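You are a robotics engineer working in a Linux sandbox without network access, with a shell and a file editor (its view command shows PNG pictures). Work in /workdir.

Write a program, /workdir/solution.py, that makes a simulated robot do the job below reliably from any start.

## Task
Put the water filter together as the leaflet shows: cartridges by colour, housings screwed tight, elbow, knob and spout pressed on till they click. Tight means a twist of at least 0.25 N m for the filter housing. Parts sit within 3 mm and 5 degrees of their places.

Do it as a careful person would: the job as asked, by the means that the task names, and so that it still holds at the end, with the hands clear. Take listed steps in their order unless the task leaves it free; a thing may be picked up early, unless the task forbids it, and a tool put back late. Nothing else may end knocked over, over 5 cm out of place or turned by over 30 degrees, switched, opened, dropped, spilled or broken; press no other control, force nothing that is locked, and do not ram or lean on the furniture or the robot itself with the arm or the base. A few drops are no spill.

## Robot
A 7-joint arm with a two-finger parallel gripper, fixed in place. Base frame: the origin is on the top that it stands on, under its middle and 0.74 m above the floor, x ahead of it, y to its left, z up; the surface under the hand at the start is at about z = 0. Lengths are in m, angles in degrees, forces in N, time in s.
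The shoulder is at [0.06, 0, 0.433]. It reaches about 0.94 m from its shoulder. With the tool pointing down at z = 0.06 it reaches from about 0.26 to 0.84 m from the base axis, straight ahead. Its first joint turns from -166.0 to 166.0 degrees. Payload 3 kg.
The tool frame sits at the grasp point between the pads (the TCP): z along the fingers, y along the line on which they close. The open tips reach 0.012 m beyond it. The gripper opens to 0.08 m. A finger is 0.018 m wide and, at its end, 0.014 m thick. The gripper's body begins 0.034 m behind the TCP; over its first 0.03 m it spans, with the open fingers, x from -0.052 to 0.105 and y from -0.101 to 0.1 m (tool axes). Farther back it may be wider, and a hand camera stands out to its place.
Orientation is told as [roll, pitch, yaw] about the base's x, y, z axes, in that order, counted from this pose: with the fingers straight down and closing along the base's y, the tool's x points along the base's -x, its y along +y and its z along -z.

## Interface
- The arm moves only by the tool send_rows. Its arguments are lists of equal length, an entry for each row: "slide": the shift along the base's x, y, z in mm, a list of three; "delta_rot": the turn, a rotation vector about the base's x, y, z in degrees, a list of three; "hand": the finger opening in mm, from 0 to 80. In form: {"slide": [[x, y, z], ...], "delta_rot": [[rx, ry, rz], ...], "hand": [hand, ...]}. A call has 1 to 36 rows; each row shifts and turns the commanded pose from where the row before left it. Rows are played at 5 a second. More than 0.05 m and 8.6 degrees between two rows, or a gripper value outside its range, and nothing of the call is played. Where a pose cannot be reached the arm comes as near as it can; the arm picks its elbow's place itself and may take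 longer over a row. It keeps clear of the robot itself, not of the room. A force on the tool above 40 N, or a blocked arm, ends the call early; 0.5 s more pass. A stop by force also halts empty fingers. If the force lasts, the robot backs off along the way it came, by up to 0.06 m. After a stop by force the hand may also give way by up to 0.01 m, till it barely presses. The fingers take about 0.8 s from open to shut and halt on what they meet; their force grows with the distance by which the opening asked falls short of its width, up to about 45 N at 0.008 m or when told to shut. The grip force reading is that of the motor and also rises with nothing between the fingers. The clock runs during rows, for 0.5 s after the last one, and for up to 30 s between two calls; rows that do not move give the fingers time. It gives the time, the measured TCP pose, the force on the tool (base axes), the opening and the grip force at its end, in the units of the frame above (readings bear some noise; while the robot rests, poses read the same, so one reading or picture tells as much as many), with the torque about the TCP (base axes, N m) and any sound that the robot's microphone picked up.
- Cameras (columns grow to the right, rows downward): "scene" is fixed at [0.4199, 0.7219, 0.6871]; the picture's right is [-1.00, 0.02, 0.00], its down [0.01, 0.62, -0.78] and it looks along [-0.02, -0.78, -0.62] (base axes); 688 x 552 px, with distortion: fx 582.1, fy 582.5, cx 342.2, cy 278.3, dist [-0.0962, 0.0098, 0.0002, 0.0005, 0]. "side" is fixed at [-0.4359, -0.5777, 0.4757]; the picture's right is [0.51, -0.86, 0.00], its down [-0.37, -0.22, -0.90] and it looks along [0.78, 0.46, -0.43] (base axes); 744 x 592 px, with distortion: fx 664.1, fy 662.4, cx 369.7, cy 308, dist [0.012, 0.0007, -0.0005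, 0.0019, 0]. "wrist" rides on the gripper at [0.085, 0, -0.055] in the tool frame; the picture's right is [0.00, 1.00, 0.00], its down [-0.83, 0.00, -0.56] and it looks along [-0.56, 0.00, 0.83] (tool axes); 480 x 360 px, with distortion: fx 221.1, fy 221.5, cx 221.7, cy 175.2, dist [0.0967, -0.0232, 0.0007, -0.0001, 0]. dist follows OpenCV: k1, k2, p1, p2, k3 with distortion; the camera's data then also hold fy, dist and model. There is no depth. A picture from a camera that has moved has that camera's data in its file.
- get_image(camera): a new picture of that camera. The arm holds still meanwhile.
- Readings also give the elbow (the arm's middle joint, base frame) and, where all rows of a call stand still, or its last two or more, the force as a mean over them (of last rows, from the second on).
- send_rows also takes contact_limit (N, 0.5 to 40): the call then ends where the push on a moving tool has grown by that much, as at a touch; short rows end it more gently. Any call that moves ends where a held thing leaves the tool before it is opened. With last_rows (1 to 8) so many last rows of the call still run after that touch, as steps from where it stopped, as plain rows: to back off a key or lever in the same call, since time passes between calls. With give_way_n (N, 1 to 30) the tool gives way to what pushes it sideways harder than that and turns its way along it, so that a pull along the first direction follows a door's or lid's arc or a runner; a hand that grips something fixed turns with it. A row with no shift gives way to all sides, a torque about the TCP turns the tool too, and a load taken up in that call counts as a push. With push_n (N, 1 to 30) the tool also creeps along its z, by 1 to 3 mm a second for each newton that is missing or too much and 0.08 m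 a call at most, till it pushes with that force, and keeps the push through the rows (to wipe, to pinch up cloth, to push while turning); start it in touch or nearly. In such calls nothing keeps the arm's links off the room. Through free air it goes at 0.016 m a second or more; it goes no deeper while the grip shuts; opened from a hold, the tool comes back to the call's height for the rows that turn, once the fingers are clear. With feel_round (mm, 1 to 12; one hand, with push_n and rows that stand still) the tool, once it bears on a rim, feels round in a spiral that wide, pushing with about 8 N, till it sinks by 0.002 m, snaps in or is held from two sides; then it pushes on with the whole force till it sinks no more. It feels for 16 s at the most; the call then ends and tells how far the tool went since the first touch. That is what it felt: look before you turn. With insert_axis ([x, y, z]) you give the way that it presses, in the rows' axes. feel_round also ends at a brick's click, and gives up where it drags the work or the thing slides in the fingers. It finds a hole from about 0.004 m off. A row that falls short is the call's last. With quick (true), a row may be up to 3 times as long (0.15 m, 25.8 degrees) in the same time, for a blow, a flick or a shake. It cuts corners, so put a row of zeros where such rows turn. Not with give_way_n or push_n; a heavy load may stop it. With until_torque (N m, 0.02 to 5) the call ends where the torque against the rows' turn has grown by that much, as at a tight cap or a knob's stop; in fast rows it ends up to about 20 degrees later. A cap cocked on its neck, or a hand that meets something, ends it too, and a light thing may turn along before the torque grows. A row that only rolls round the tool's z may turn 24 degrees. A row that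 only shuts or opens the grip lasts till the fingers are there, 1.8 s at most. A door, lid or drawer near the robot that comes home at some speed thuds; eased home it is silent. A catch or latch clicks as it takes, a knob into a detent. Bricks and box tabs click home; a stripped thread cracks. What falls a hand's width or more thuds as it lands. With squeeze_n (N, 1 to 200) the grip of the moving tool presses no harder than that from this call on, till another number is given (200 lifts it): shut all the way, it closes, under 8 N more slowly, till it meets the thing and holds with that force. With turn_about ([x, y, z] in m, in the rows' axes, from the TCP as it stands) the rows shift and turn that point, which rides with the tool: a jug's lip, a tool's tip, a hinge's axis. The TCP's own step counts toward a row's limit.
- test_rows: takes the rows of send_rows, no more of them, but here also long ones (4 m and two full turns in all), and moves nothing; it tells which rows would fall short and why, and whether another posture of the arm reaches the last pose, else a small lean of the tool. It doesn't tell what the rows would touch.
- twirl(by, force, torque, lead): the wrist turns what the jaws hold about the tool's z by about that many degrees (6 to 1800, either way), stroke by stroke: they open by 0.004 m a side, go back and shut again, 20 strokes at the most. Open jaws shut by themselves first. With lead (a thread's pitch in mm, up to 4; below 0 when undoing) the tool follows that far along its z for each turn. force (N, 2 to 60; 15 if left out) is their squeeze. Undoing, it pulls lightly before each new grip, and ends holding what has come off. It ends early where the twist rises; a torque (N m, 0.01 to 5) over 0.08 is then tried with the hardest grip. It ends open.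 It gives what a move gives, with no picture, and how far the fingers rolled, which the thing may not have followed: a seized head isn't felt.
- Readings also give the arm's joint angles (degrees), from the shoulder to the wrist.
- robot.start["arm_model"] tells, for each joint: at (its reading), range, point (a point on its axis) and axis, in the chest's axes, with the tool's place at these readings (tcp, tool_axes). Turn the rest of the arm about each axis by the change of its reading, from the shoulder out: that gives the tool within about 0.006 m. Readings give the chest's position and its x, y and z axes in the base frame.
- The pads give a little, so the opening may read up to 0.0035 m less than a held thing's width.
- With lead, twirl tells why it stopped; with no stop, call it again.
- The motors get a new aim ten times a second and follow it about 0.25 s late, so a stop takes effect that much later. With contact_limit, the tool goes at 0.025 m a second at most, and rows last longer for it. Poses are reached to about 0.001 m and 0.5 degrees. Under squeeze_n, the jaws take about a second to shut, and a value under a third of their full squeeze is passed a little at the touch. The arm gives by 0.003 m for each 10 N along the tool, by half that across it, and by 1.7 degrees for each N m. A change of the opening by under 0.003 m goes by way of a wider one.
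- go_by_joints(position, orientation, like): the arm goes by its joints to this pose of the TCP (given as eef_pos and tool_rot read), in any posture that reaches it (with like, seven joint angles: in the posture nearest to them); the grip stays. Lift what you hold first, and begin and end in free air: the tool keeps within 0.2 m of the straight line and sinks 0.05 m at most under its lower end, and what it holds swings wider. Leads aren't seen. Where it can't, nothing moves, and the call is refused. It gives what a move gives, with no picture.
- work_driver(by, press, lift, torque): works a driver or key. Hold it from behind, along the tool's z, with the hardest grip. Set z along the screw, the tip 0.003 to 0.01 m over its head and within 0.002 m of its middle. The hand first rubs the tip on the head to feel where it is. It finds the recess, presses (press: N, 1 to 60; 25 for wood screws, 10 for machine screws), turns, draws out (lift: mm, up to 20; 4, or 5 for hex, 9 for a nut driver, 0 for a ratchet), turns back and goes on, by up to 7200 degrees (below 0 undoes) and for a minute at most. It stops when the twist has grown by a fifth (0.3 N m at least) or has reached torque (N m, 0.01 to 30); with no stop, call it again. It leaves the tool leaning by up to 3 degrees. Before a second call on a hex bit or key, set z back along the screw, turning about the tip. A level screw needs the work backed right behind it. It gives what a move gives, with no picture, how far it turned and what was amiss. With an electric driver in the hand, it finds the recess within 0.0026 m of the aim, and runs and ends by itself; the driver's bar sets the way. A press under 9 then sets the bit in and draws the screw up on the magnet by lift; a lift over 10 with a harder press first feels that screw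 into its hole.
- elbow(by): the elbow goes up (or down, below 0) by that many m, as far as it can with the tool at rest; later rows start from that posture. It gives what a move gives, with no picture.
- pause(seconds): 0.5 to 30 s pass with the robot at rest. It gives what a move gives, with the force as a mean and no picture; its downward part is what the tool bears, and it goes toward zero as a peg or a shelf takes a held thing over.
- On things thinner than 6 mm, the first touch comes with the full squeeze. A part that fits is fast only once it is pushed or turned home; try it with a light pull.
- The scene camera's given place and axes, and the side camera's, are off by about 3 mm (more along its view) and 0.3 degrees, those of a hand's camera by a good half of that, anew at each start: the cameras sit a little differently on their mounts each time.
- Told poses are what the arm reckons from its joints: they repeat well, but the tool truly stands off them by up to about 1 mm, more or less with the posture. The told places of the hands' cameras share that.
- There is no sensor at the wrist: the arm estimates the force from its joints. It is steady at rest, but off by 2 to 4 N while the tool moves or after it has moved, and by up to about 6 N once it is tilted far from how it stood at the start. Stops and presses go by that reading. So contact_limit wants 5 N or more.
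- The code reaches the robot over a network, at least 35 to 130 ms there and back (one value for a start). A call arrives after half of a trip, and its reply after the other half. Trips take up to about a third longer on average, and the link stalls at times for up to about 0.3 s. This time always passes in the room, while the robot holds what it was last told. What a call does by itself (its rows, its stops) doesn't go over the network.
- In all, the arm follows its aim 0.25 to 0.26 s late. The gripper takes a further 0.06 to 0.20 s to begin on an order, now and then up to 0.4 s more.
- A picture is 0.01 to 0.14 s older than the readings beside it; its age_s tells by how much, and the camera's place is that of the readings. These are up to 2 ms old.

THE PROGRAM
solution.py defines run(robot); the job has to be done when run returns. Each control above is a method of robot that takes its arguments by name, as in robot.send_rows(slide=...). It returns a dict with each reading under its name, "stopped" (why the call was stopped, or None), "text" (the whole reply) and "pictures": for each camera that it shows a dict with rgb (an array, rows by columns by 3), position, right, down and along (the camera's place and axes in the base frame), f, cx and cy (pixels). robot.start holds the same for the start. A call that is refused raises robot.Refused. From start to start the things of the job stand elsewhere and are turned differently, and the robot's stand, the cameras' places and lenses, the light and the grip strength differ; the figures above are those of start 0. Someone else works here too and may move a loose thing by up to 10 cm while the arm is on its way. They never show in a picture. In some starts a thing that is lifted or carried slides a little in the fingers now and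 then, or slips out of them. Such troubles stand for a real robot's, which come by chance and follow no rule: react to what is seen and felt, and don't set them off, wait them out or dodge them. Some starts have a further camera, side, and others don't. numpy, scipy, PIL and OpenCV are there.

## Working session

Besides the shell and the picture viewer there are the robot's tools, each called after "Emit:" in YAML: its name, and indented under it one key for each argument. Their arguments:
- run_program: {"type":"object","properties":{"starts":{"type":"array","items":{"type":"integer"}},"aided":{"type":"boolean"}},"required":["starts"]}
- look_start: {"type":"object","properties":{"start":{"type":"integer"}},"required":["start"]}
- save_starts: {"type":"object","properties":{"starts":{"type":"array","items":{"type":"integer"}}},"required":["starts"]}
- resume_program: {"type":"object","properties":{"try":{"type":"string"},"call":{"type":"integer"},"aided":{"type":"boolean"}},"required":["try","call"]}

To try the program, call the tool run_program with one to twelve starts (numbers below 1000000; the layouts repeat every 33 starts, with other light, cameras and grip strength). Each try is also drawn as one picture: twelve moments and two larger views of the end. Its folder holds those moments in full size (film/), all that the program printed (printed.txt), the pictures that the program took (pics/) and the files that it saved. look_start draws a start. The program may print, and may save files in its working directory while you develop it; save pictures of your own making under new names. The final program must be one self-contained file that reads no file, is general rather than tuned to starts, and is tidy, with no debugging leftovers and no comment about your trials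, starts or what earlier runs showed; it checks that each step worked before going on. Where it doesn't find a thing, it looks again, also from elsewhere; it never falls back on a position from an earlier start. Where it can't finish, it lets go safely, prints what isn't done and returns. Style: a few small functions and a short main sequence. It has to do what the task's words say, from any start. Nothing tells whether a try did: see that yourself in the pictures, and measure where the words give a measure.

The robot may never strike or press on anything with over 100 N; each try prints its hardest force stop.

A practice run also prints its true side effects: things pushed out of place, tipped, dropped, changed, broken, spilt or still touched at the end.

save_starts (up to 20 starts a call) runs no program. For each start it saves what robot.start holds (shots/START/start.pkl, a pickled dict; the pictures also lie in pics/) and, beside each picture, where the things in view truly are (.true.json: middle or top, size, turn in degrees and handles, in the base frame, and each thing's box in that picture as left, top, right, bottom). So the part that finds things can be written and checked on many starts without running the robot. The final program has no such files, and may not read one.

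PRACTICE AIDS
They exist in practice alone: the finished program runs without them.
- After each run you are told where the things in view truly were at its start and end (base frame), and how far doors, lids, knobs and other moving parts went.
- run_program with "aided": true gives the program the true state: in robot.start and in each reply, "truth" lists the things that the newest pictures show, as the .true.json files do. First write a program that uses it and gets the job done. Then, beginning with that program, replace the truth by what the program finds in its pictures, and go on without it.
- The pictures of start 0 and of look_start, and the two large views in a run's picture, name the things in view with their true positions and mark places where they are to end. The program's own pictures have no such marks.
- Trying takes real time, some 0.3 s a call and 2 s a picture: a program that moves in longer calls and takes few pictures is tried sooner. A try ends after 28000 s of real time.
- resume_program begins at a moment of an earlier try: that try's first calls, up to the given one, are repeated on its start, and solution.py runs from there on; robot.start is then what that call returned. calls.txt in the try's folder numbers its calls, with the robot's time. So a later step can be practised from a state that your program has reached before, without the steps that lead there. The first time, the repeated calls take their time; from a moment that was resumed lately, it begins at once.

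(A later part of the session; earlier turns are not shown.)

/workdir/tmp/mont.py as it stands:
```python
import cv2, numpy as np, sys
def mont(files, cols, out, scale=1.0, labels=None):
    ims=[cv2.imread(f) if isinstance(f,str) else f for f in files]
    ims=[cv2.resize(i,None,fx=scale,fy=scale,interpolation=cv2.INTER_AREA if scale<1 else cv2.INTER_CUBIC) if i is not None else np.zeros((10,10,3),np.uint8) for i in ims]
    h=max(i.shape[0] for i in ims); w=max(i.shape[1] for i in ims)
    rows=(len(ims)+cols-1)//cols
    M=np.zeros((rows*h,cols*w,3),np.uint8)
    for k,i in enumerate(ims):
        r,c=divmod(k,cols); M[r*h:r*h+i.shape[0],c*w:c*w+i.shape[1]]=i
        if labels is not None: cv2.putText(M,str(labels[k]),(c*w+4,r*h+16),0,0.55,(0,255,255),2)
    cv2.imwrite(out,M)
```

View /workdir/tmp/l.png

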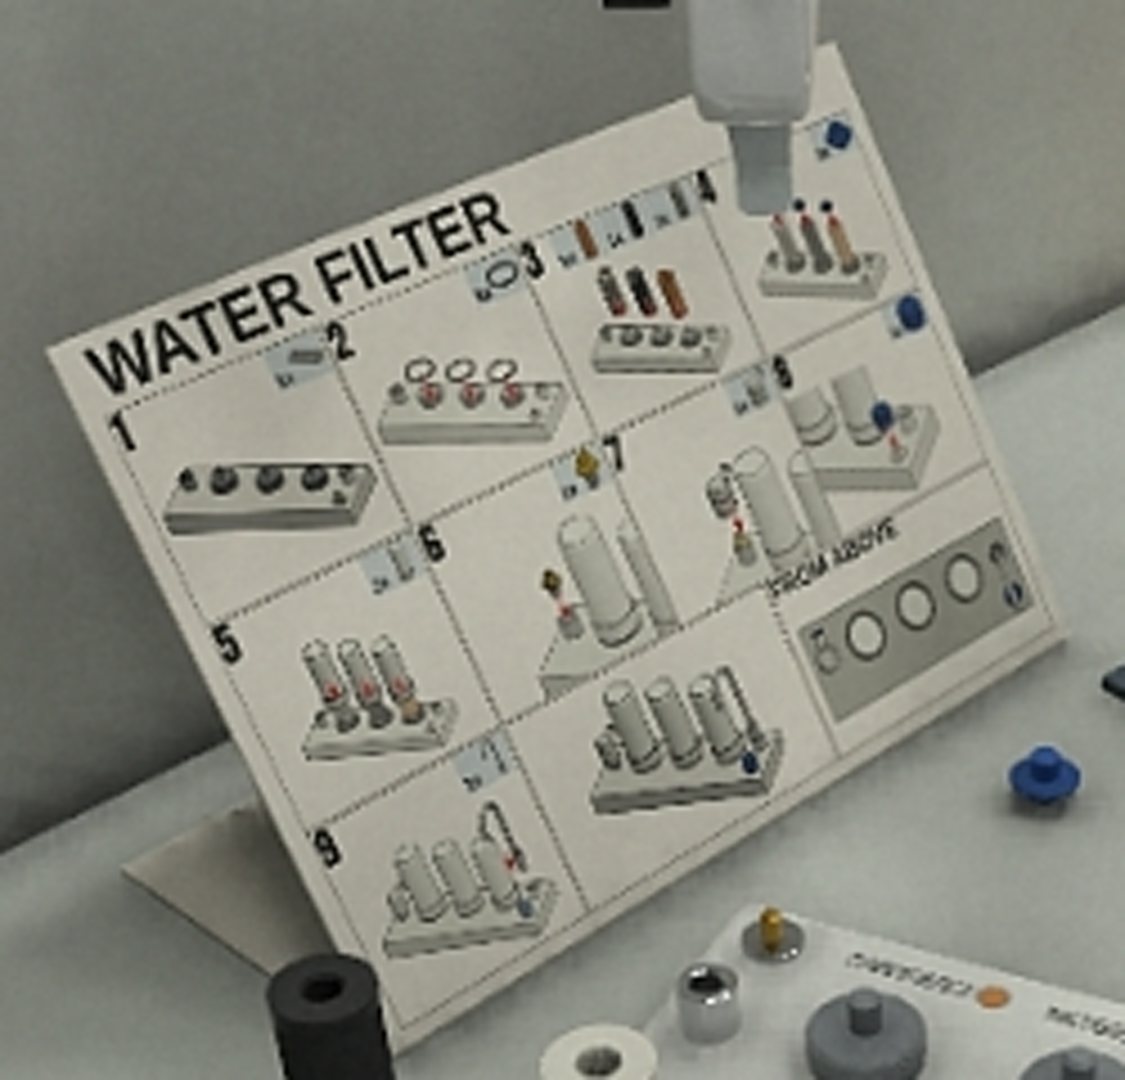

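View /workdir/tmp/m0.png

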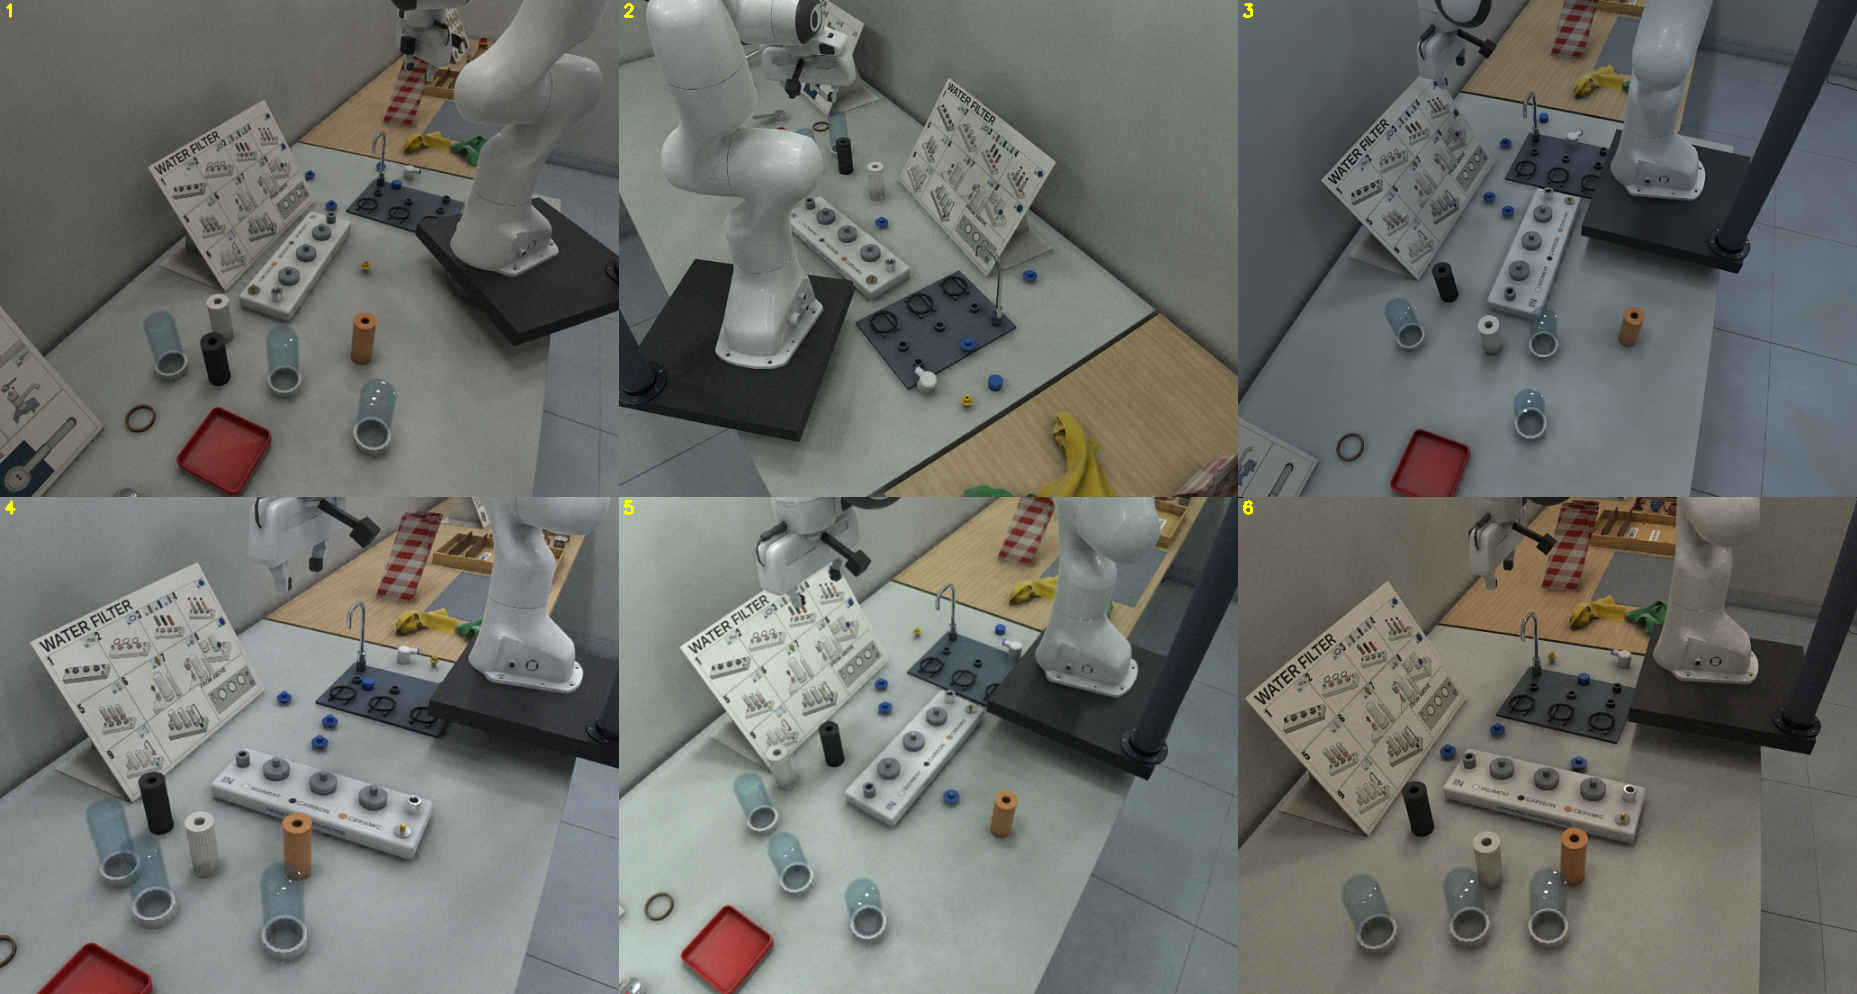

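View /workdir/tmp/m1.png

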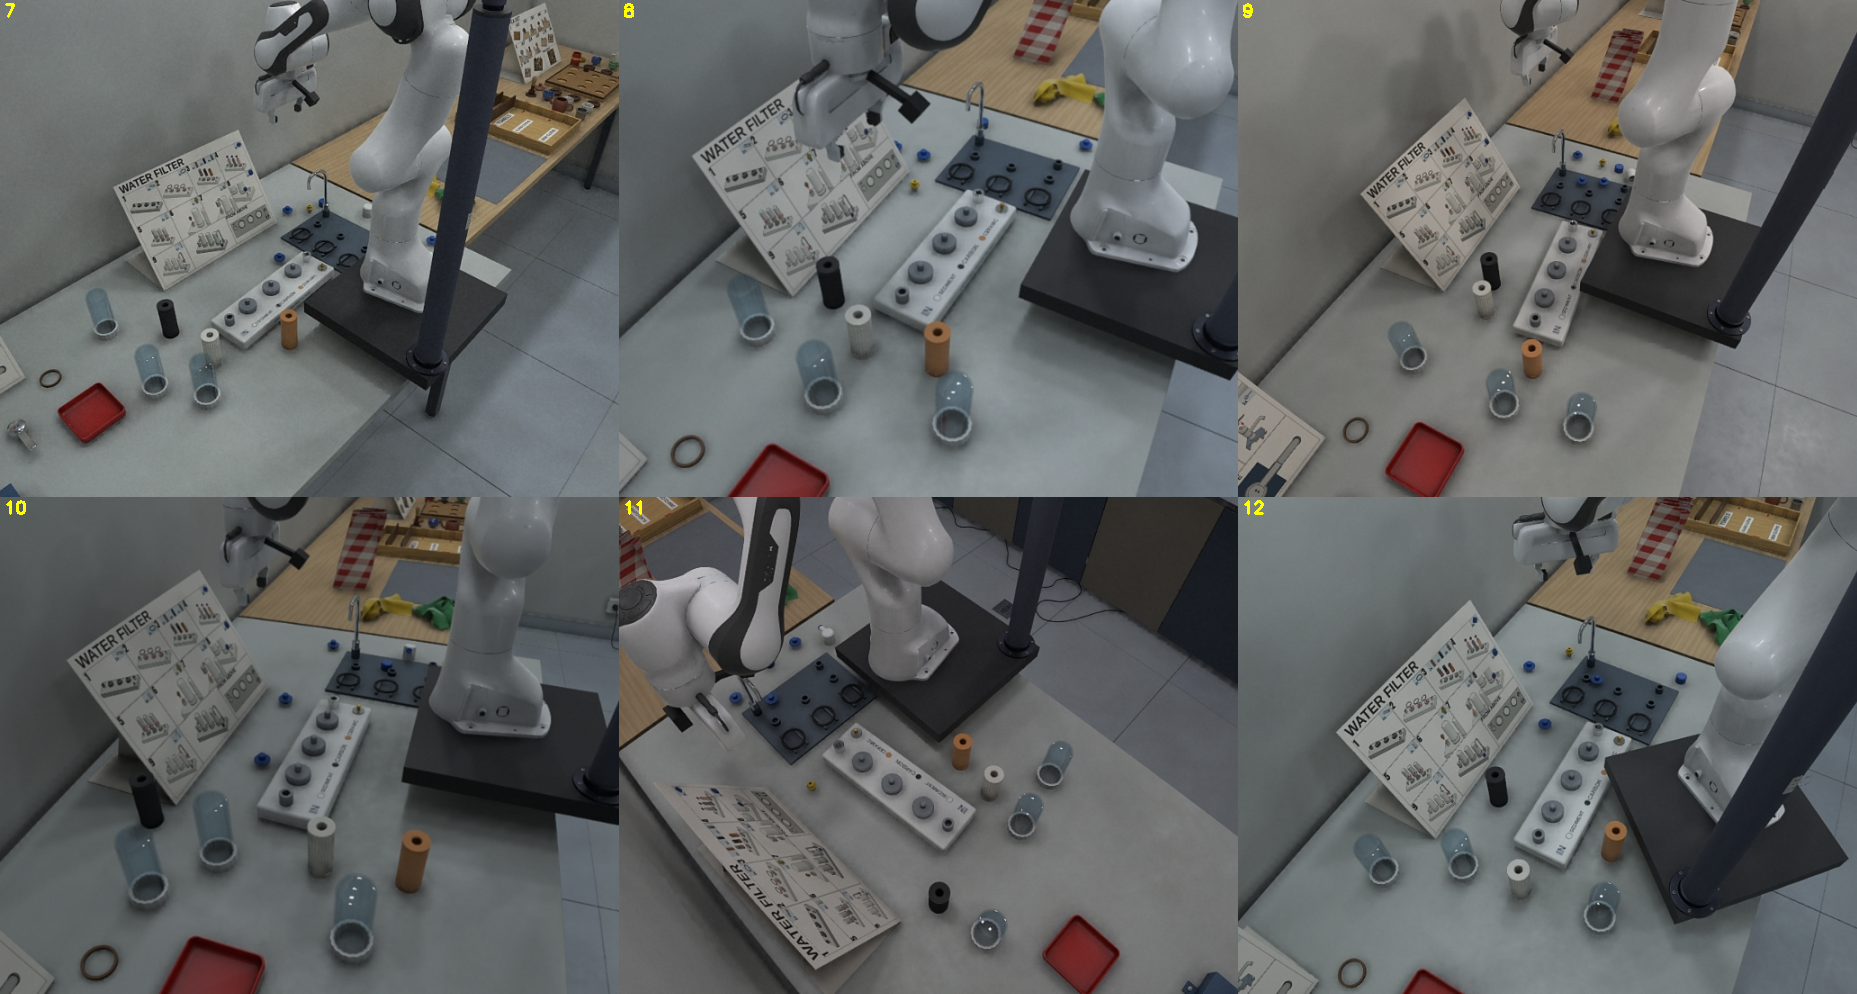

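```bash
cd /workdir; cat > tmp/lay.py <<'E'
import json,pickle,numpy as np,glob
for i in range(33):
    s=pickle.load(open(f'shots/{i}/start.pkl','rb'))
    T={}
    th=json.load(open(f'shots/{i}/pics/000_scene.true.json'))['things']
    print('---',i,'eef',s['eef_pos'],s['tool_rot'],list(s['pictures']),'scene',s['pictures']['scene']['position'],s['pictures']['wrist']['rgb'].shape,s['pictures']['wrist']['f'], s['chest position'])
    print('   ', ' | '.join(f"{t['name'].split()[-1][:4] if 'cartridge'!=t['name'].split()[-1] else t['name'][:3]} {t['centre'][0]:.2f},{t['centre'][1]:.2f},{t['foot_top_z'][0]:.3f}"+(f" y{t['yaw']:.0f}" if t['name'] in('filter base','inlet elbow','swan neck spout') else '') for t in th if 'seal' not in t['name']))
E
python3 tmp/lay.py
```

```text
--- 0 eef [0.4608, -0.1519, 0.3526] [0.0, 0.0, 0.0] ['scene', 'wrist', 'side'] scene [0.4199 0.7219 0.6871] (360, 480, 3) 221.1 [-0.0001, 0.0001, 0.4331]
    base 0.35,-0.01,0.000 y-25 | whi 0.53,0.04,0.000 | stop 0.36,-0.24,0.000 | bla 0.63,0.00,0.000 | stop 0.07,-0.45,0.000 | ora 0.33,0.26,0.000 | stop 0.24,-0.12,0.000 | scre 0.12,-0.27,0.008 | hous 0.49,0.13,0.000 | hous 0.65,0.18,0.000 | hous 0.76,0.06,0.000 | elbo -0.11,-0.22,0.000 y81 | spou 0.21,-0.40,0.013 y133
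--- 1 eef [0.0063, -0.4277, 0.34] [0.0, 0.0, 0.0] ['scene', 'wrist', 'side'] scene [0.6435 0.5794 0.6662] (360, 480, 3) 221.1 [0.0001, -0.0001, 0.4332]
    base 0.40,-0.19,0.000 y46 | whi 0.61,-0.03,0.000 | stop 0.25,-0.39,0.000 | bla 0.63,0.06,0.000 | stop 0.25,-0.57,0.000 | ora 0.38,0.10,0.000 | stop 0.02,-0.56,0.000 | scre 0.27,-0.12,0.000 | hous 0.43,0.26,0.000 | hous 0.53,0.11,0.000 | hous 0.71,0.01,0.000 | elbo -0.04,-0.47,0.000 y50 | spou 0.10,-0.43,0.013 y131
--- 2 eef [0.4791, 0.0395, 0.3222] [0.0, 0.0, 0.0] ['scene', 'wrist', 'side'] scene [-0.6563 -0.4303  0.9771] (360, 480, 3) 221.1 [0.0001, 0.0001, 0.433]
    base 0.34,-0.05,0.000 y-127 | whi 0.55,-0.08,0.000 | stop 0.32,-0.48,0.000 | bla 0.64,0.04,0.000 | stop 0.43,-0.12,0.000 | ora 0.47,0.23,0.000 | stop 0.10,-0.37,0.008 | scre -0.03,-0.39,0.000 | hous 0.57,0.26,0.000 | hous 0.62,0.13,0.000 | hous 0.72,0.07,0.000 | elbo -0.01,-0.30,-0.001 y-32 | spou 0.20,-0.40,0.013 y135
--- 3 eef [0.5, 0.0439, 0.3101] [0.0, 0.2, 0.0] ['scene', 'wrist', 'side'] scene [0.0153 0.8705 0.8782] (360, 480, 3) 221.1 [-0.0, 0.0001, 0.433]
    base 0.24,0.24,0.000 y-89 | whi 0.25,0.50,0.000 | stop 0.41,0.12,0.000 | bla 0.39,0.41,0.000 | stop 0.45,-0.09,0.000 | ora -0.01,0.40,0.000 | stop 0.35,0.15,0.000 | scre -0.01,-0.16,0.000 | hous 0.13,0.63,0.000 | hous 0.15,0.47,0.000 | hous 0.42,0.54,0.000 | elbo 0.26,-0.15,0.008 y147 | spou 0.37,-0.09,0.013 y180
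--- 4 eef [0.2965, 0.4221, 0.3738] [0.0, 0.0, -0.2] ['scene', 'wrist', 'side'] scene [-0.0788  1.0937  0.636 ] (360, 480, 3) 221.1 [0.0, 0.0, 0.4331]
    base 0.24,0.46,0.000 y-176 | whi 0.32,0.67,0.000 | stop 0.33,0.24,0.000 | bla 0.44,0.63,0.000 | stop 0.32,0.32,0.000 | ora 0.20,0.60,0.000 | stop 0.46,0.21,0.000 | scre 0.23,-0.10,0.000 | hous 0.16,0.72,0.000 | hous 0.34,0.76,0.000 | hous 0.43,0.73,0.000 | elbo 0.29,-0.09,0.000 y117 | spou 0.37,0.05,0.013 y-180
--- 5 eef [0.3955, 0.3882, 0.3715] [-0.1, 0.1, 0.0] ['scene', 'wrist', 'side'] scene [-0.1545  0.9198  0.8167] (360, 480, 3) 221.1 [0.0, 0.0001, 0.433]
    base 0.23,0.34,0.000 y-91 | whi 0.42,0.55,0.000 | stop 0.12,0.41,0.000 | bla 0.37,0.45,0.000 | stop 0.37,0.27,0.000 | ora 0.01,0.41,0.000 | stop 0.42,0.21,0.000 | scre 0.46,0.00,0.000 | hous 0.10,0.70,0.000 | hous 0.25,0.70,0.000 | hous 0.39,0.64,0.000 | elbo 0.21,-0.05,0.008 y-92 | spou 0.37,0.01,0.013 y180
--- 6 eef [0.4319, 0.1251, 0.2988] [0.0, 0.0, 0.0] ['scene', 'wrist', 'side'] scene [0.0695 1.0472 0.7274] (360, 480, 3) 221.1 [-0.0001, -0.0, 0.4331]
    base 0.26,0.40,0.000 y179 | whi 0.29,0.59,0.000 | stop 0.41,0.25,0.000 | bla 0.45,0.53,0.000 | stop 0.48,0.34,0.000 | ora 0.17,0.55,0.000 | stop 0.22,0.30,0.000 | scre 0.38,-0.05,0.000 | hous 0.18,0.65,0.000 | hous 0.29,0.69,0.000 | hous 0.42,0.74,0.000 | elbo 0.21,-0.09,0.000 y-108 | spou 0.40,0.07,0.013 y176
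--- 7 eef [0.479, -0.0769, 0.3708] [0.0, 0.0, 0.0] ['scene', 'wrist', 'side'] scene [-0.5137  0.9266  1.0372] (360, 480, 3) 221.1 [0.0001, 0.0001, 0.433]
    base 0.27,0.19,0.000 y-87 | whi 0.23,0.43,0.000 | stop 0.11,-0.29,0.000 | bla 0.39,0.44,0.000 | stop 0.53,-0.12,0.000 | ora 0.15,0.27,0.000 | stop 0.38,0.06,0.000 | scre 0.48,-0.17,0.000 | hous 0.17,0.51,0.000 | hous 0.27,0.57,0.000 | hous 0.50,0.55,0.000 | elbo 0.33,-0.28,0.000 y155 | spou 0.42,-0.14,0.013 y180
--- 8 eef [0.3874, 0.292, 0.3583] [0.0, 0.0, 0.0] ['scene', 'wrist', 'side'] scene [-0.0111  0.814   0.7945] (360, 480, 3) 221.1 [-0.0, 0.0001, 0.4329]
    base 0.31,0.14,0.000 y-92 | whi 0.35,0.39,0.000 | stop 0.59,-0.12,0.000 | bla 0.45,0.33,0.000 | stop 0.51,-0.12,0.000 | ora 0.22,0.36,0.000 | stop 0.19,-0.35,0.000 | scre 0.47,-0.01,0.000 | hous 0.15,0.45,0.000 | hous 0.35,0.50,0.000 | hous 0.52,0.45,0.000 | elbo 0.10,-0.28,0.000 y-150 | spou 0.42,-0.19,0.013 y180
--- 9 eef [0.4805, -0.2397, 0.2985] [0.0, 0.0, 0.1] ['scene', 'wrist', 'side'] scene [-0.0292  0.7543  0.841 ] (360, 480, 3) 221.1 [-0.0001, 0.0, 0.4331]
    base 0.21,0.16,0.000 y-84 | whi 0.33,0.32,0.000 | stop 0.25,-0.22,0.008 | bla 0.36,0.24,0.000 | stop 0.30,-0.19,0.008 | ora 0.17,0.40,0.000 | stop 0.37,-0.32,0.000 | scre 0.28,-0.31,0.000 | hous 0.04,0.48,0.000 | hous 0.19,0.50,0.000 | hous 0.41,0.49,0.000 | elbo 0.17,-0.29,-0.008 y-151 | spou 0.37,-0.17,0.013 y-177
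--- 10 eef [0.4852, -0.0006, 0.2786] [0.0, 0.0, 0.0] ['scene', 'wrist', 'side'] scene [0.1073 0.8744 0.6483] (360, 480, 3) 221.1 [0.0, 0.0, 0.4331]
    base 0.31,0.13,0.000 y-92 | whi 0.24,0.38,0.000 | stop 0.44,-0.05,0.000 | bla 0.54,0.36,0.000 | stop 0.41,-0.33,0.000 | ora 0.10,0.36,0.000 | stop 0.42,0.17,0.000 | scre 0.11,-0.29,0.008 | hous 0.16,0.49,0.000 | hous 0.40,0.41,0.000 | hous 0.47,0.50,0.000 | elbo 0.21,-0.32,0.000 y2 | spou 0.34,-0.25,0.013 y179
--- 11 eef [0.485, -0.0015, 0.2909] [0.0, 0.0, 0.0] ['scene', 'wrist', 'side'] scene [0.5353 0.5728 0.9802] (360, 480, 3) 221.1 [-0.0001, -0.0002, 0.4332]
    base 0.27,0.20,0.000 y-84 | whi 0.13,0.36,0.000 | stop 0.17,-0.29,0.000 | bla 0.38,0.44,0.000 | stop 0.38,-0.26,0.000 | ora 0.12,0.26,0.000 | stop 0.32,-0.18,0.008 | scre 0.40,0.07,0.000 | hous 0.01,0.43,0.000 | hous 0.14,0.46,0.000 | hous 0.36,0.55,0.000 | elbo 0.10,-0.25,0.000 y178 | spou 0.37,-0.14,0.013 y180
--- 12 eef [0.4352, 0.2137, 0.3533] [0.0, 0.1, -0.1] ['scene', 'wrist', 'side'] scene [-0.3698  0.4908  0.8857] (360, 480, 3) 221.1 [0.0, 0.0001, 0.4329]
    base 0.14,0.28,0.000 y-44 | whi -0.03,0.45,0.000 | stop 0.44,0.12,0.008 | bla 0.17,0.44,0.000 | stop 0.55,0.27,0.000 | ora -0.01,0.26,0.000 | stop 0.34,0.29,0.000 | scre 0.56,0.15,0.000 | hous -0.13,0.32,0.000 | hous 0.04,0.54,0.000 | hous 0.07,0.69,0.000 | elbo 0.20,-0.12,0.000 y-100 | spou 0.48,0.14,0.013 y-137
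--- 13 eef [0.5059, 0.2394, 0.3175] [0.0, 0.0, -0.1] ['scene', 'wrist', 'side'] scene [ 0.0542 -0.7535  0.6579] (360, 480, 3) 221.1 [0.0, 0.0001, 0.4331]
    base 0.49,0.05,0.000 y140 | whi 0.69,0.09,0.000 | stop 0.27,0.01,0.000 | bla 0.77,0.04,0.000 | stop 0.41,-0.07,0.000 | ora 0.48,0.23,0.000 | stop 0.37,-0.43,0.000 | scre 0.44,-0.22,0.000 | hous 0.56,0.28,0.000 | hous 0.70,0.24,0.000 | hous 0.77,0.18,0.000 | elbo -0.01,-0.17,0.000 y-104 | spou 0.30,-0.29,0.013 y135
--- 14 eef [0.4568, -0.1639, 0.2983] [0.0, 0.0, 0.1] ['scene', 'wrist', 'side'] scene [-0.2466  1.1006  1.0175] (360, 480, 3) 221.1 [0.0002, 0.0, 0.4328]
    base 0.23,0.31,0.000 y171 | whi 0.33,0.44,0.000 | stop 0.27,0.01,0.006 | bla 0.41,0.44,0.000 | stop 0.55,0.05,0.000 | ora 0.13,0.46,0.000 | stop 0.28,-0.20,0.000 | scre 0.47,-0.10,0.000 | hous 0.13,0.57,0.000 | hous 0.28,0.65,0.000 | hous 0.42,0.65,0.000 | elbo 0.31,-0.11,-0.008 y179 | spou 0.40,0.00,0.013 y-174
--- 15 eef [0.3898, -0.3136, 0.3116] [0.0, 0.0, 0.0] ['scene', 'wrist', 'side'] scene [0.6232 0.526  0.8705] (360, 480, 3) 221.1 [-0.0, -0.0002, 0.433]
    base 0.36,-0.01,0.000 y118 | whi 0.55,0.12,0.000 | stop 0.33,-0.45,0.000 | bla 0.67,0.01,0.000 | stop 0.38,-0.24,0.000 | ora 0.47,0.19,0.000 | stop 0.29,-0.14,0.000 | scre 0.13,-0.27,0.008 | hous 0.51,0.34,0.000 | hous 0.68,0.18,0.000 | hous 0.77,-0.06,0.000 | elbo 0.00,-0.32,0.000 y31 | spou 0.23,-0.34,0.013 y137
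--- 16 eef [0.2935, 0.413, 0.2987] [0.0, 0.0, 0.0] ['scene', 'wrist', 'side'] scene [ 0.5891 -0.4643  0.8563] (360, 480, 3) 221.1 [-0.0002, 0.0001, 0.4329]
    base 0.29,0.27,0.000 y3 | whi 0.42,0.45,0.000 | stop 0.27,-0.28,0.000 | bla 0.35,0.39,0.000 | stop 0.34,0.12,0.000 | ora 0.11,0.45,0.000 | stop 0.51,-0.17,0.000 | scre 0.27,-0.15,-0.002 | hous 0.24,0.48,0.000 | hous 0.25,0.59,0.000 | hous 0.34,0.55,0.000 | elbo 0.11,-0.17,0.000 y142 | spou 0.43,-0.11,0.013 y-173
--- 17 eef [0.4711, 0.0069, 0.3836] [0.0, 0.0, 0.0] ['scene', 'wrist', 'side'] scene [-0.076   1.1712  0.9511] (360, 480, 3) 221.1 [-0.0002, -0.0001, 0.4331]
    base 0.33,0.21,0.000 y-84 | whi 0.30,0.45,0.000 | stop 0.26,-0.29,0.000 | bla 0.39,0.49,0.000 | stop 0.32,-0.29,0.000 | ora 0.17,0.43,0.000 | stop 0.46,0.19,0.000 | scre 0.47,-0.13,0.000 | hous 0.17,0.58,0.000 | hous 0.30,0.55,0.000 | hous 0.50,0.47,0.000 | elbo 0.28,-0.21,0.008 y168 | spou 0.42,-0.14,0.013 y180
--- 18 eef [0.4672, -0.1809, 0.3583] [-0.2, 0.0, 0.1] ['scene', 'wrist', 'side'] scene [0.5242 0.6081 0.8498] (360, 480, 3) 221.1 [0.0, 0.0, 0.4329]
    base 0.39,0.01,0.000 y-135 | whi 0.61,0.16,0.000 | stop 0.14,-0.36,0.000 | bla 0.57,-0.06,0.000 | stop 0.35,-0.35,0.000 | ora 0.55,0.18,0.000 | stop 0.15,-0.24,0.008 | scre 0.02,-0.15,0.000 | hous 0.60,0.32,0.000 | hous 0.69,0.22,0.000 | hous 0.74,0.08,0.000 | elbo 0.09,-0.31,0.000 y-85 | spou 0.27,-0.33,0.013 y135
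--- 19 eef [0.4552, -0.0646, 0.2931] [0.0, 0.0, 0.0] ['scene', 'wrist', 'side'] scene [ 0.0634 -0.6796  0.9285] (360, 480, 3) 221.1 [0.0001, 0.0, 0.4331]
    base 0.32,-0.09,0.000 y-140 | whi 0.51,0.07,0.000 | stop 0.11,-0.54,0.000 | bla 0.55,-0.04,0.000 | stop 0.39,-0.52,0.000 | ora 0.32,0.09,0.000 | stop 0.26,-0.41,0.000 | scre 0.13,-0.35,0.008 | hous 0.42,0.15,0.000 | hous 0.59,0.10,0.000 | hous 0.67,0.03,0.000 | elbo -0.07,-0.35,0.000 y64 | spou 0.15,-0.41,0.013 y130
--- 20 eef [0.3663, -0.338, 0.298] [0.0, 0.0, 0.0] ['scene', 'wrist', 'side'] scene [-0.4653 -0.9543  1.3348] (360, 480, 3) 221.1 [-0.0, 0.0001, 0.4329]
    base 0.23,0.14,0.000 y106 | whi 0.42,0.38,0.000 | stop 0.46,-0.13,0.000 | bla 0.43,0.28,0.000 | stop 0.29,-0.38,0.000 | ora 0.13,0.37,0.000 | stop 0.46,0.08,0.000 | scre 0.45,-0.32,0.000 | hous 0.18,0.47,0.000 | hous 0.30,0.48,0.000 | hous 0.50,0.44,0.000 | elbo 0.22,-0.28,0.008 y-176 | spou 0.36,-0.23,0.013 y-176
--- 21 eef [0.4462, 0.05, 0.3397] [0.1, 0.1, 0.0] ['scene', 'wrist', 'side'] scene [ 0.2218 -0.6554  0.7654] (360, 480, 3) 221.1 [-0.0, -0.0001, 0.433]
    base 0.24,0.15,0.000 y-92 | whi 0.23,0.40,0.000 | stop 0.05,-0.20,0.000 | bla 0.31,0.39,0.000 | stop 0.36,0.16,0.000 | ora 0.07,0.28,0.000 | stop 0.32,-0.33,0.000 | scre 0.54,-0.18,0.000 | hous 0.08,0.44,0.000 | hous 0.23,0.50,0.000 | hous 0.34,0.49,0.000 | elbo 0.24,-0.32,0.000 y44 | spou 0.37,-0.19,0.013 y180
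--- 22 eef [0.4646, 0.1824, 0.3198] [-0.1, 0.1, 0.1] ['scene', 'wrist', 'side'] scene [-0.0347  0.7329  0.7678] (360, 480, 3) 221.1 [0.0, -0.0, 0.433]
    base 0.31,0.10,0.000 y93 | whi 0.35,0.33,0.000 | stop 0.31,-0.38,0.000 | bla 0.43,0.35,0.000 | stop 0.49,-0.16,0.000 | ora 0.16,0.31,0.000 | stop 0.46,0.04,0.000 | scre 0.47,-0.31,0.000 | hous 0.17,0.44,0.000 | hous 0.30,0.41,0.000 | hous 0.43,0.47,0.000 | elbo 0.25,-0.28,0.008 y-179 | spou 0.42,-0.24,0.013 y180
--- 23 eef [0.1803, -0.3685, 0.3616] [0.0, 0.0, -0.1] ['scene', 'wrist', 'side'] scene [0.5024 0.9145 1.1096] (360, 480, 3) 221.1 [-0.0001, 0.0001, 0.433]
    base 0.29,-0.02,0.000 y-140 | whi 0.47,0.11,0.000 | stop 0.35,-0.23,0.000 | bla 0.64,0.03,0.000 | stop 0.09,-0.47,0.000 | ora 0.33,0.21,0.000 | stop 0.44,-0.08,0.000 | scre 0.41,-0.20,0.000 | hous 0.47,0.24,0.000 | hous 0.57,0.19,0.000 | hous 0.75,0.14,0.000 | elbo -0.13,-0.27,0.000 y81 | spou 0.15,-0.36,0.013 y133
--- 24 eef [0.4684, 0.1265, 0.2746] [0.0, 0.1, 0.1] ['scene', 'wrist', 'side'] scene [-0.0614  0.7935  0.9561] (360, 480, 3) 221.1 [-0.0, -0.0, 0.4331]
    base 0.38,0.29,0.000 y79 | whi 0.35,0.54,0.000 | stop 0.22,0.17,0.000 | bla 0.45,0.55,0.000 | stop 0.39,-0.17,0.000 | ora 0.21,0.42,0.000 | stop 0.17,-0.17,0.000 | scre 0.27,-0.02,0.008 | hous 0.24,0.53,0.000 | hous 0.33,0.68,0.000 | hous 0.49,0.63,0.000 | elbo 0.27,-0.13,0.000 y20 | spou 0.42,-0.04,0.013 y180
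--- 25 eef [0.2905, 0.3586, 0.317] [0.0, 0.0, 0.1] ['scene', 'wrist', 'side'] scene [-0.1598  1.0113  0.8456] (360, 480, 3) 221.1 [-0.0001, 0.0002, 0.4328]
    base 0.30,0.40,0.000 y-97 | whi 0.17,0.59,0.000 | stop 0.09,0.44,0.000 | bla 0.46,0.54,0.000 | stop 0.35,0.04,0.008 | ora 0.10,0.52,0.000 | stop 0.46,0.30,0.000 | scre 0.26,-0.07,0.000 | hous 0.23,0.73,0.000 | hous 0.33,0.77,0.000 | hous 0.39,0.66,0.000 | elbo 0.18,-0.04,0.000 y70 | spou 0.42,0.06,0.013 y180
--- 26 eef [0.1628, 0.4585, 0.3077] [0.0, 0.0, 0.0] ['scene', 'wrist', 'side'] scene [ 0.4178 -0.4451  0.7289] (360, 480, 3) 221.1 [0.0, -0.0001, 0.4328]
    base 0.34,0.39,0.000 y-83 | whi 0.34,0.65,0.000 | stop 0.19,0.32,0.000 | bla 0.52,0.66,0.000 | stop 0.49,0.07,0.000 | ora 0.15,0.56,0.000 | stop 0.46,0.25,0.000 | scre 0.46,-0.08,0.000 | hous 0.20,0.71,0.000 | hous 0.28,0.76,0.000 | hous 0.44,0.76,0.000 | elbo 0.24,-0.06,0.000 y-57 | spou 0.42,0.06,0.013 y180
--- 27 eef [0.2895, -0.4629, 0.3773] [-0.1, 0.0, 0.0] ['scene', 'wrist', 'side'] scene [0.4935 0.5035 0.8414] (360, 480, 3) 221.1 [-0.0001, 0.0002, 0.4331]
    base 0.27,-0.06,0.000 y-135 | whi 0.44,0.08,0.000 | stop -0.00,-0.33,0.008 | bla 0.39,-0.09,0.000 | stop 0.22,-0.46,0.000 | ora 0.27,0.18,0.000 | stop 0.03,-0.45,0.000 | scre 0.31,-0.18,0.000 | hous 0.35,0.23,0.000 | hous 0.42,0.18,0.000 | hous 0.53,0.01,0.000 | elbo -0.13,-0.30,0.000 y151 | spou 0.13,-0.40,0.013 y135
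--- 28 eef [0.3451, 0.287, 0.3073] [0.0, 0.0, 0.0] ['scene', 'wrist', 'side'] scene [-0.2564  1.0737  1.1668] (360, 480, 3) 221.1 [0.0002, -0.0, 0.433]
    base 0.36,0.39,0.000 y-107 | whi 0.26,0.66,0.000 | stop 0.21,0.38,0.000 | bla 0.37,0.64,0.000 | stop 0.32,0.08,0.010 | ora 0.13,0.55,0.000 | stop 0.61,0.19,0.000 | scre 0.39,-0.07,0.000 | hous 0.08,0.72,0.000 | hous 0.23,0.77,0.000 | hous 0.36,0.74,0.000 | elbo 0.20,-0.09,0.000 y-10 | spou 0.42,0.06,0.013 y180
--- 29 eef [0.1191, 0.3605, 0.3518] [0.0, 0.0, 0.1] ['scene', 'wrist', 'side'] scene [-0.2132  1.019   0.6723] (360, 480, 3) 221.1 [-0.0002, 0.0, 0.433]
    base 0.29,0.40,0.000 y-94 | whi 0.18,0.52,0.000 | stop 0.45,0.03,0.000 | bla 0.38,0.66,0.000 | stop 0.46,0.35,0.000 | ora 0.09,0.55,0.000 | stop 0.55,0.10,0.000 | scre 0.30,0.06,0.008 | hous 0.09,0.66,0.000 | hous 0.20,0.74,0.000 | hous 0.32,0.77,0.000 | elbo 0.18,-0.02,0.008 y75 | spou 0.37,0.04,0.013 y177
--- 30 eef [0.2666, -0.4217, 0.2767] [0.0, 0.0, -0.1] ['scene', 'wrist', 'side'] scene [0.5438 0.4766 0.8749] (360, 480, 3) 221.1 [-0.0, 0.0001, 0.433]
    base 0.30,-0.10,0.000 y-134 | whi 0.45,0.08,0.000 | stop 0.12,-0.54,0.000 | bla 0.46,-0.12,0.000 | stop 0.31,-0.44,0.000 | ora 0.32,0.22,0.000 | stop 0.29,-0.32,0.000 | scre 0.29,-0.57,0.000 | hous 0.40,0.14,0.000 | hous 0.54,0.17,0.000 | hous 0.68,0.04,0.000 | elbo -0.07,-0.18,0.000 y18 | spou 0.16,-0.43,0.013 y135
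--- 31 eef [0.2896, 0.3002, 0.2831] [0.0, 0.0, 0.1] ['scene', 'wrist', 'side'] scene [-0.3821  1.1325  0.8717] (360, 480, 3) 221.1 [0.0002, 0.0001, 0.4331]
    base 0.27,0.29,0.000 y-100 | whi 0.40,0.56,0.000 | stop 0.41,0.24,0.000 | bla 0.42,0.47,0.000 | stop 0.48,-0.12,0.000 | ora 0.24,0.57,0.000 | stop 0.32,-0.17,0.000 | scre 0.35,-0.07,0.008 | hous 0.28,0.69,0.000 | hous 0.32,0.61,0.000 | hous 0.55,0.64,0.000 | elbo 0.25,-0.10,0.008 y159 | spou 0.42,-0.04,0.013 y180
--- 32 eef [0.3815, -0.2996, 0.3308] [0.0, 0.0, 0.1] ['scene', 'wrist', 'side'] scene [0.544  0.6521 0.9542] (360, 480, 3) 221.1 [-0.0, -0.0, 0.4331]
    base 0.31,0.15,0.000 y-75 | whi 0.26,0.40,0.000 | stop 0.07,-0.31,0.000 | bla 0.41,0.42,0.000 | stop 0.31,-0.19,0.008 | ora 0.09,0.28,0.000 | stop 0.50,-0.14,0.000 | scre 0.49,-0.30,0.000 | hous 0.09,0.45,0.000 | hous 0.30,0.48,0.000 | hous 0.45,0.51,0.000 | elbo 0.30,-0.28,-0.007 y-35 | spou 0.37,-0.18,0.013 y-179
```

```bash
cd /workdir; python3 - <<'E'
import json,glob,collections
c=collections.Counter()
for i in range(33):
    for cam in ('scene','wrist','side'):
        d=json.load(open(f'shots/{i}/pics/000_{cam}.true.json'))
        for t in d['things']:
            c[t['name']]+=1
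            if cam=='scene' and (t['tilt']>0 and 'spout' not in t['name']): print(i,t)
        if set(d)!={'time_s','things'}: print(d.keys())
print(c)
E
cat > solution.py <<'E'
import numpy as np, pickle
from scipy.spatial.transform import Rotation as Rot
R0=np.diag([-1.,1,-1])
def rot(r): return Rot.from_euler('xyz',r,degrees=True).as_matrix()@R0
def run(robot):
    print([m for m in dir(robot) if not m.startswith('_')])
    st=robot.start
    print(st.get('truth'))
    def go(p,rpy):
        try:
            r=robot.go_by_joints(position=list(map(float,p)),orientation=list(map(float,rpy)))
            print(r['text'])
        except robot.Refused as e: print('refused',e)
    def pic():
        r=robot.get_image(camera='wrist'); print(r['text'], r.keys())
    r=robot.send_rows(slide=[[0,0,5]],delta_rot=[[0,0,0]],hand=[80]); print(r['text'],r.keys(),r['pictures'].keys())
    # leaflet
    go([0.50,-0.16,0.27],[0,0,-45]); pic()
    go([0.47,-0.15,0.22],[0,-10,-45]); pic()
    go([0.47,-0.15,0.30],[0,0,0])
    go([0.38,-0.02,0.22],[0,0,-25]); pic()
    go([0.30,0.02,0.12],[0,0,-25]); pic()
    go([0.44,-0.06,0.20],[0,0,-25]); pic()
    go([0.30,-0.2,0.25],[0,0,-45]); 
    go([0.18,-0.25,0.22],[0,0,-45]); pic()
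    go([0.15,-0.26,0.10],[0,0,-45]); pic()
    go([0.15,-0.26,0.25],[0,0,-45]);
    go([0.02,-0.35,0.15],[0,0,-90]); pic()
    go([0.02,-0.33,0.08],[0,0,-90]); pic()
    go([0.02,-0.35,0.15],[0,0,-90]);
    go([-0.11,-0.25,0.12],[0,0,-115]); pic()
E
```

```text
2 {'name': 'inlet elbow', 'centre': [-0.005, -0.303, 0.025], 'size': [0.032, 0.05, 0.036], 'yaw': -32.0, 'tilt': 17, 'foot_top_z': [-0.001, 0.05], 'box': [326, 405, 353, 437]}
9 {'name': 'inlet elbow', 'centre': [0.172, -0.29, 0.014], 'size': [0.032, 0.05, 0.036], 'yaw': -151.0, 'tilt': 90, 'foot_top_z': [-0.008, 0.036], 'box': [431, 187, 442, 204]}
10 {'name': 'inlet elbow', 'centre': [0.209, -0.323, 0.024], 'size': [0.032, 0.05, 0.036], 'yaw': 2.0, 'tilt': 16, 'foot_top_z': [0.0, 0.049], 'box': [447, 163, 463, 182]}
14 {'name': 'cartridge stopper', 'centre': [0.271, 0.005, 0.02], 'size': [0.032, 0.032, 0.024], 'yaw': -59.0, 'tilt': 6, 'foot_top_z': [0.006, 0.035], 'box': [423, 254, 436, 265]}
14 {'name': 'inlet elbow', 'centre': [0.309, -0.108, 0.014], 'size': [0.032, 0.05, 0.036], 'yaw': 179.0, 'tilt': 90, 'foot_top_z': [-0.008, 0.036], 'box': [426, 221, 450, 239]}
16 {'name': 'inlet screen', 'centre': [0.27, -0.153, 0.017], 'size': [0.022, 0.022, 0.028], 'yaw': 145.0, 'tilt': 71, 'foot_top_z': [-0.002, 0.036], 'box': [304, 383, 318, 394]}
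32 {'name': 'inlet elbow', 'centre': [0.301, -0.282, 0.014], 'size': [0.032, 0.05, 0.036], 'yaw': -35.0, 'tilt': 90, 'foot_top_z': [-0.007, 0.035], 'box': [223, 188, 242, 205]}
Counter({'housing seal': 297, 'cartridge stopper': 297, 'filter housing': 297, 'filter base': 99, 'white sediment cartridge': 99, 'black carbon cartridge': 99, 'orange ceramic cartridge': 99, 'inlet screen': 99, 'inlet elbow': 99, 'swan neck spout': 99})
```

Emit:
run_program:
  starts: [0]
  aided: true

```text
start 0: the program ran to its end; ended at 30 s after 25 calls; force stops 0; side effects: none; picture: runs/003_start0/film.png
truly, at the start (base frame, m): filter base middle [0.351, -0.005, 0.032], turned -25.0 degrees; housing seal middle [0.141, -0.194, 0.018], turned -137.0 degrees; white sediment cartridge middle [0.525, 0.044, 0.048], turned -72.0 degrees; cartridge stopper middle [0.356, -0.241, 0.012], turned 142.0 degrees; housing seal middle [0.203, -0.26, 0.018], turned -137.0 degrees; black carbon cartridge middle [0.628, 0.0, 0.048], turned -152.0 degrees; cartridge stopper middle [0.069, -0.447, 0.012], turned 48.0 degrees; housing seal middle [0.264, -0.325, 0.018], turned -137.0 degrees; orange ceramic cartridge middle [0.331, 0.256, 0.048], turned -170.0 degrees; cartridge stopper middle [0.242, -0.122, 0.012], turned -38.0 degrees; inlet screen middle [0.123, -0.272, 0.022], turned 2.0 degrees; filter housing middle [0.491, 0.13, 0.065], turned 101.0 degrees; filter housing middle [0.647, 0.179, 0.065], turned 143.0 degrees; filter housing middle [0.758, 0.056, 0.065], turned -171.0 degrees; inlet elbow middle [-0.106, -0.216, 0.018], turned 81.0 degrees; swan neck spout middle [0.209, -0.398, 0.102], turned 133.0 degrees
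truly, at the end (base frame, m): filter base middle [0.351, -0.005, 0.032], turned -25.0 degrees; housing seal middle [0.141, -0.194, 0.018], turned -137.0 degrees; white sediment cartridge middle [0.525, 0.044, 0.048], turned -72.0 degrees; cartridge stopper middle [0.356, -0.241, 0.012], turned 142.0 degrees; housing seal middle [0.203, -0.26, 0.018], turned -137.0 degrees; black carbon cartridge middle [0.628, 0.0, 0.048], turned -152.0 degrees; cartridge stopper middle [0.069, -0.447, 0.012], turned 48.0 degrees; housing seal middle [0.264, -0.325, 0.018], turned -137.0 degrees; orange ceramic cartridge middle [0.331, 0.256, 0.048], turned -170.0 degrees; cartridge stopper middle [0.242, -0.122, 0.012], turned -38.0 degrees; inlet screen middle [0.123, -0.272, 0.022], turned 2.0 degrees; filter housing middle [0.491, 0.13, 0.065], turned 101.0 degrees; filter housing middle [0.647, 0.179, 0.065], turned 143.0 degrees; filter housing middle [0.758, 0.056, 0.065], turned -171.0 degrees; inlet elbow middle [-0.106, -0.216, 0.018], turned 81.0 degrees; swan neck spout middle [0.209, -0.398, 0.102], turned 133.0 degrees
f_pos: [0.1502, -0.2599, 0.0996]
tool_rot: [0.1, -0.1, -45.0]
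contact_force: [0.5, 1.2, -0.8]
ft_torque: [-0.14, 0.18, 0.08]
gripper_width: 0.08
finger_force: 0.1
joint angles: [-85.9, 23.4, 25.2, 168.2, 45.5, -13.5, -62.2]
elbow: [0.1091, -0.1908, 0.6941]
chest position: [-0.0001, 0.0001, 0.4331]
chest axes: [[1.0, 0.0, 0.0], [0.0, 1.0, 0.0], [0.0, 0.0, 1.0]]
taken dict_keys(['stopped', 'text', 'taken', 'truth', 'pictures'])
clock: 21.6
eef_pos: [0.15, -0.2605, 0.2499]
tool_rot: [0.0, -0.1, -45.1]
contact_force: [2.5, 0.5, 2.1]
ft_torque: [0.19, 0.35, -0.09]
gripper_width: 0.08
finger_force: 0.1
joint angles: [-126.2, -64.0, 76.2, 171.8, 72.6, 66.2, -72.4]
elbow: [0.2869, 0.175, 0.5891]
chest position: [-0.0001, 0.0001, 0.4331]
chest axes: [[1.0, 0.0, 0.0], [0.0, 1.0, 0.0], [0.0, 0.0, 1.0]]
clock: 24.5
eef_pos: [0.0199, -0.3505, 0.1497]
tool_rot: [0.1, -0.1, -89.7]
contact_force: [1.3, 1.2, -1.1]
ft_torque: [-0.18, 0.1, 0.03]
gripper_width: 0.08
finger_force: 0.1
joint angles: [-96.9, 10.5, 0.4, 163.0, 0.6, 6.5, -7.4]
elbow: [0.0441, -0.1378, 0.7292]
chest position: [-0.0001, 0.0001, 0.4331]
chest axes: [[1.0, 0.0, 0.0], [0.0, 1.0, 0.0], [0.0, 0.0, 1.0]]
taken dict_keys(['stopped', 'text', 'taken', 'truth', 'pictures'])
clock: 25.7
eef_pos: [0.0195, -0.3306, 0.0798]
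tool_rot: [0.3, 0.1, -90.1]
contact_force: [1.2, -0.7, 0.2]
ft_torque: [0.11, 0.16, -0.04]
gripper_width: 0.08
finger_force: 0.1
joint angles: [-98.9, 26.8, 5.9, 160.6, 18.1, -7.5, -21.5]
elbow: [0.0351, -0.2141, 0.6779]
chest position: [-0.0001, 0.0001, 0.4331]
chest axes: [[1.0, 0.0, 0.0], [0.0, 1.0, 0.0], [0.0, 0.0, 1.0]]
taken dict_keys(['stopped', 'text', 'taken', 'truth', 'pictures'])
clock: 27.0
eef_pos: [0.0206, -0.3494, 0.1497]
tool_rot: [0.0, -0.2, -90.1]
contact_force: [0.6, 0.2, -0.8]
ft_torque: [-0.21, 0.03, 0.06]
gripper_width: 0.08
finger_force: 0.1
joint angles: [-82.4, 10.7, -9.9, 162.8, 16.2, 6.7, -18.0]
elbow: [0.064, -0.1388, 0.728]
chest position: [-0.0001, 0.0001, 0.4331]
chest axes: [[1.0, 0.0, 0.0], [0.0, 1.0, 0.0], [0.0, 0.0, 1.0]]
clock: 29.5
eef_pos: [-0.1096, -0.2496, 0.1197]
tool_rot: [0.0, 0.1, -114.9]
contact_force: [0.1, 0.5, 0.1]
ft_torque: [-0.15, -0.04, -0.02]
gripper_width: 0.08
finger_force: 0.1
joint angles: [-47.1, 33.1, -54.3, 159.6, 90.8, 26.3, -72.4]
elbow: [0.1562, -0.2021, 0.671]
chest position: [-0.0001, 0.0001, 0.4331]
chest axes: [[1.0, 0.0, 0.0], [0.0, 1.0, 0.0], [0.0, 0.0, 1.0]]
taken dict_keys(['stopped', 'text', 'taken', 'truth', 'pictures'])
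```

```bash
cd /workdir; ls runs/003_start0 runs/003_start0/pics; head -c 2500 runs/003_start0/printed.txt | cut -c1-700; cat runs/003_start0/calls.txt | head -8; python3 -c "
import sys,glob; sys.path.insert(0,'tmp')
from mont import *
f=sorted(glob.glob('runs/003_start0/pics/*wrist.png')); print(f)
"
```

```text
runs/003_start0:
calls.txt
film
film.png
pics
printed.txt
solution.py

runs/003_start0/pics:
000_scene.json
000_scene.png
000_side.json
000_side.png
000_wrist.json
000_wrist.png
003_wrist.json
003_wrist.png
005_wrist.json
005_wrist.png
009_wrist.json
009_wrist.png
012_wrist.json
012_wrist.png
014_wrist.json
014_wrist.png
017_wrist.json
017_wrist.png
020_wrist.json
020_wrist.png
024_wrist.json
024_wrist.png
026_wrist.json
026_wrist.png
029_wrist.json
029_wrist.png
['Refused', 'start']
[{'name': 'filter base', 'centre': [0.351, -0.005, 0.032], 'size': [0.35, 0.116, 0.064], 'yaw': -25.0, 'tilt': 0, 'foot_top_z': [0.0, 0.064]}, {'name': 'housing seal', 'centre': [0.141, -0.194, 0.018], 'size': [0.057, 0.057, 0.004], 'yaw': -137.0, 'tilt': 0, 'foot_top_z': [0.016, 0.021]}, {'name': 'white sediment cartridge', 'centre': [0.525, 0.044, 0.048], 'size': [0.04, 0.04, 0.096], 'yaw': -72.0, 'tilt': 0, 'foot_top_z': [0.0, 0.096]}, {'name': 'cartridge stopper', 'centre': [0.356, -0.241, 0.012], 'size': [0.032, 0.032, 0.024], 'yaw': 142.0, 'tilt': 0, 'foot_top_z': [0.0, 0.024]}, {'name': 'housing seal', 'centre': [0.203, -0.26, 0.018], 'size': [0.057, 0.057, 0.004], 'yaw': -137.0, 'til
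clock: 0.8
eef_pos: [0.4609, -0.1516, 0.3575]
tool_rot: [0.0, 0.0, 0.0]
contact_force: [1.0, 1.6, -0.2]
ft_torque: [-0.1, 0
1 0.8 s send_rows
2 2.3 s go_by_joints
3 2.4 s get_image
4 3.7 s go_by_joints
5 3.7 s get_image
6 5.8 s go_by_joints
7 9.4 s go_by_joints
8 9.5 s get_image
['runs/003_start0/pics/000_wrist.png', 'runs/003_start0/pics/003_wrist.png', 'runs/003_start0/pics/005_wrist.png', 'runs/003_start0/pics/009_wrist.png', 'runs/003_start0/pics/012_wrist.png', 'runs/003_start0/pics/014_wrist.png', 'runs/003_start0/pics/017_wrist.png', 'runs/003_start0/pics/020_wrist.png', 'runs/003_start0/pics/024_wrist.png', 'runs/003_start0/pics/026_wrist.png', 'runs/003_start0/pics/029_wrist.png']
```

```bash
cd /workdir; python3 -c "
import sys,glob; sys.path.insert(0,'tmp')
from mont import *
f=sorted(glob.glob('runs/003_start0/pics/*wrist.png'))[1:]
a=[cv2.imread(x)[::-1,::-1].copy() for x in f]
mont(a[:2],2,'tmp/a.png',2.0)
mont(a[2:],3,'tmp/b.png',1.35)
"
```

```text
(no output)
```

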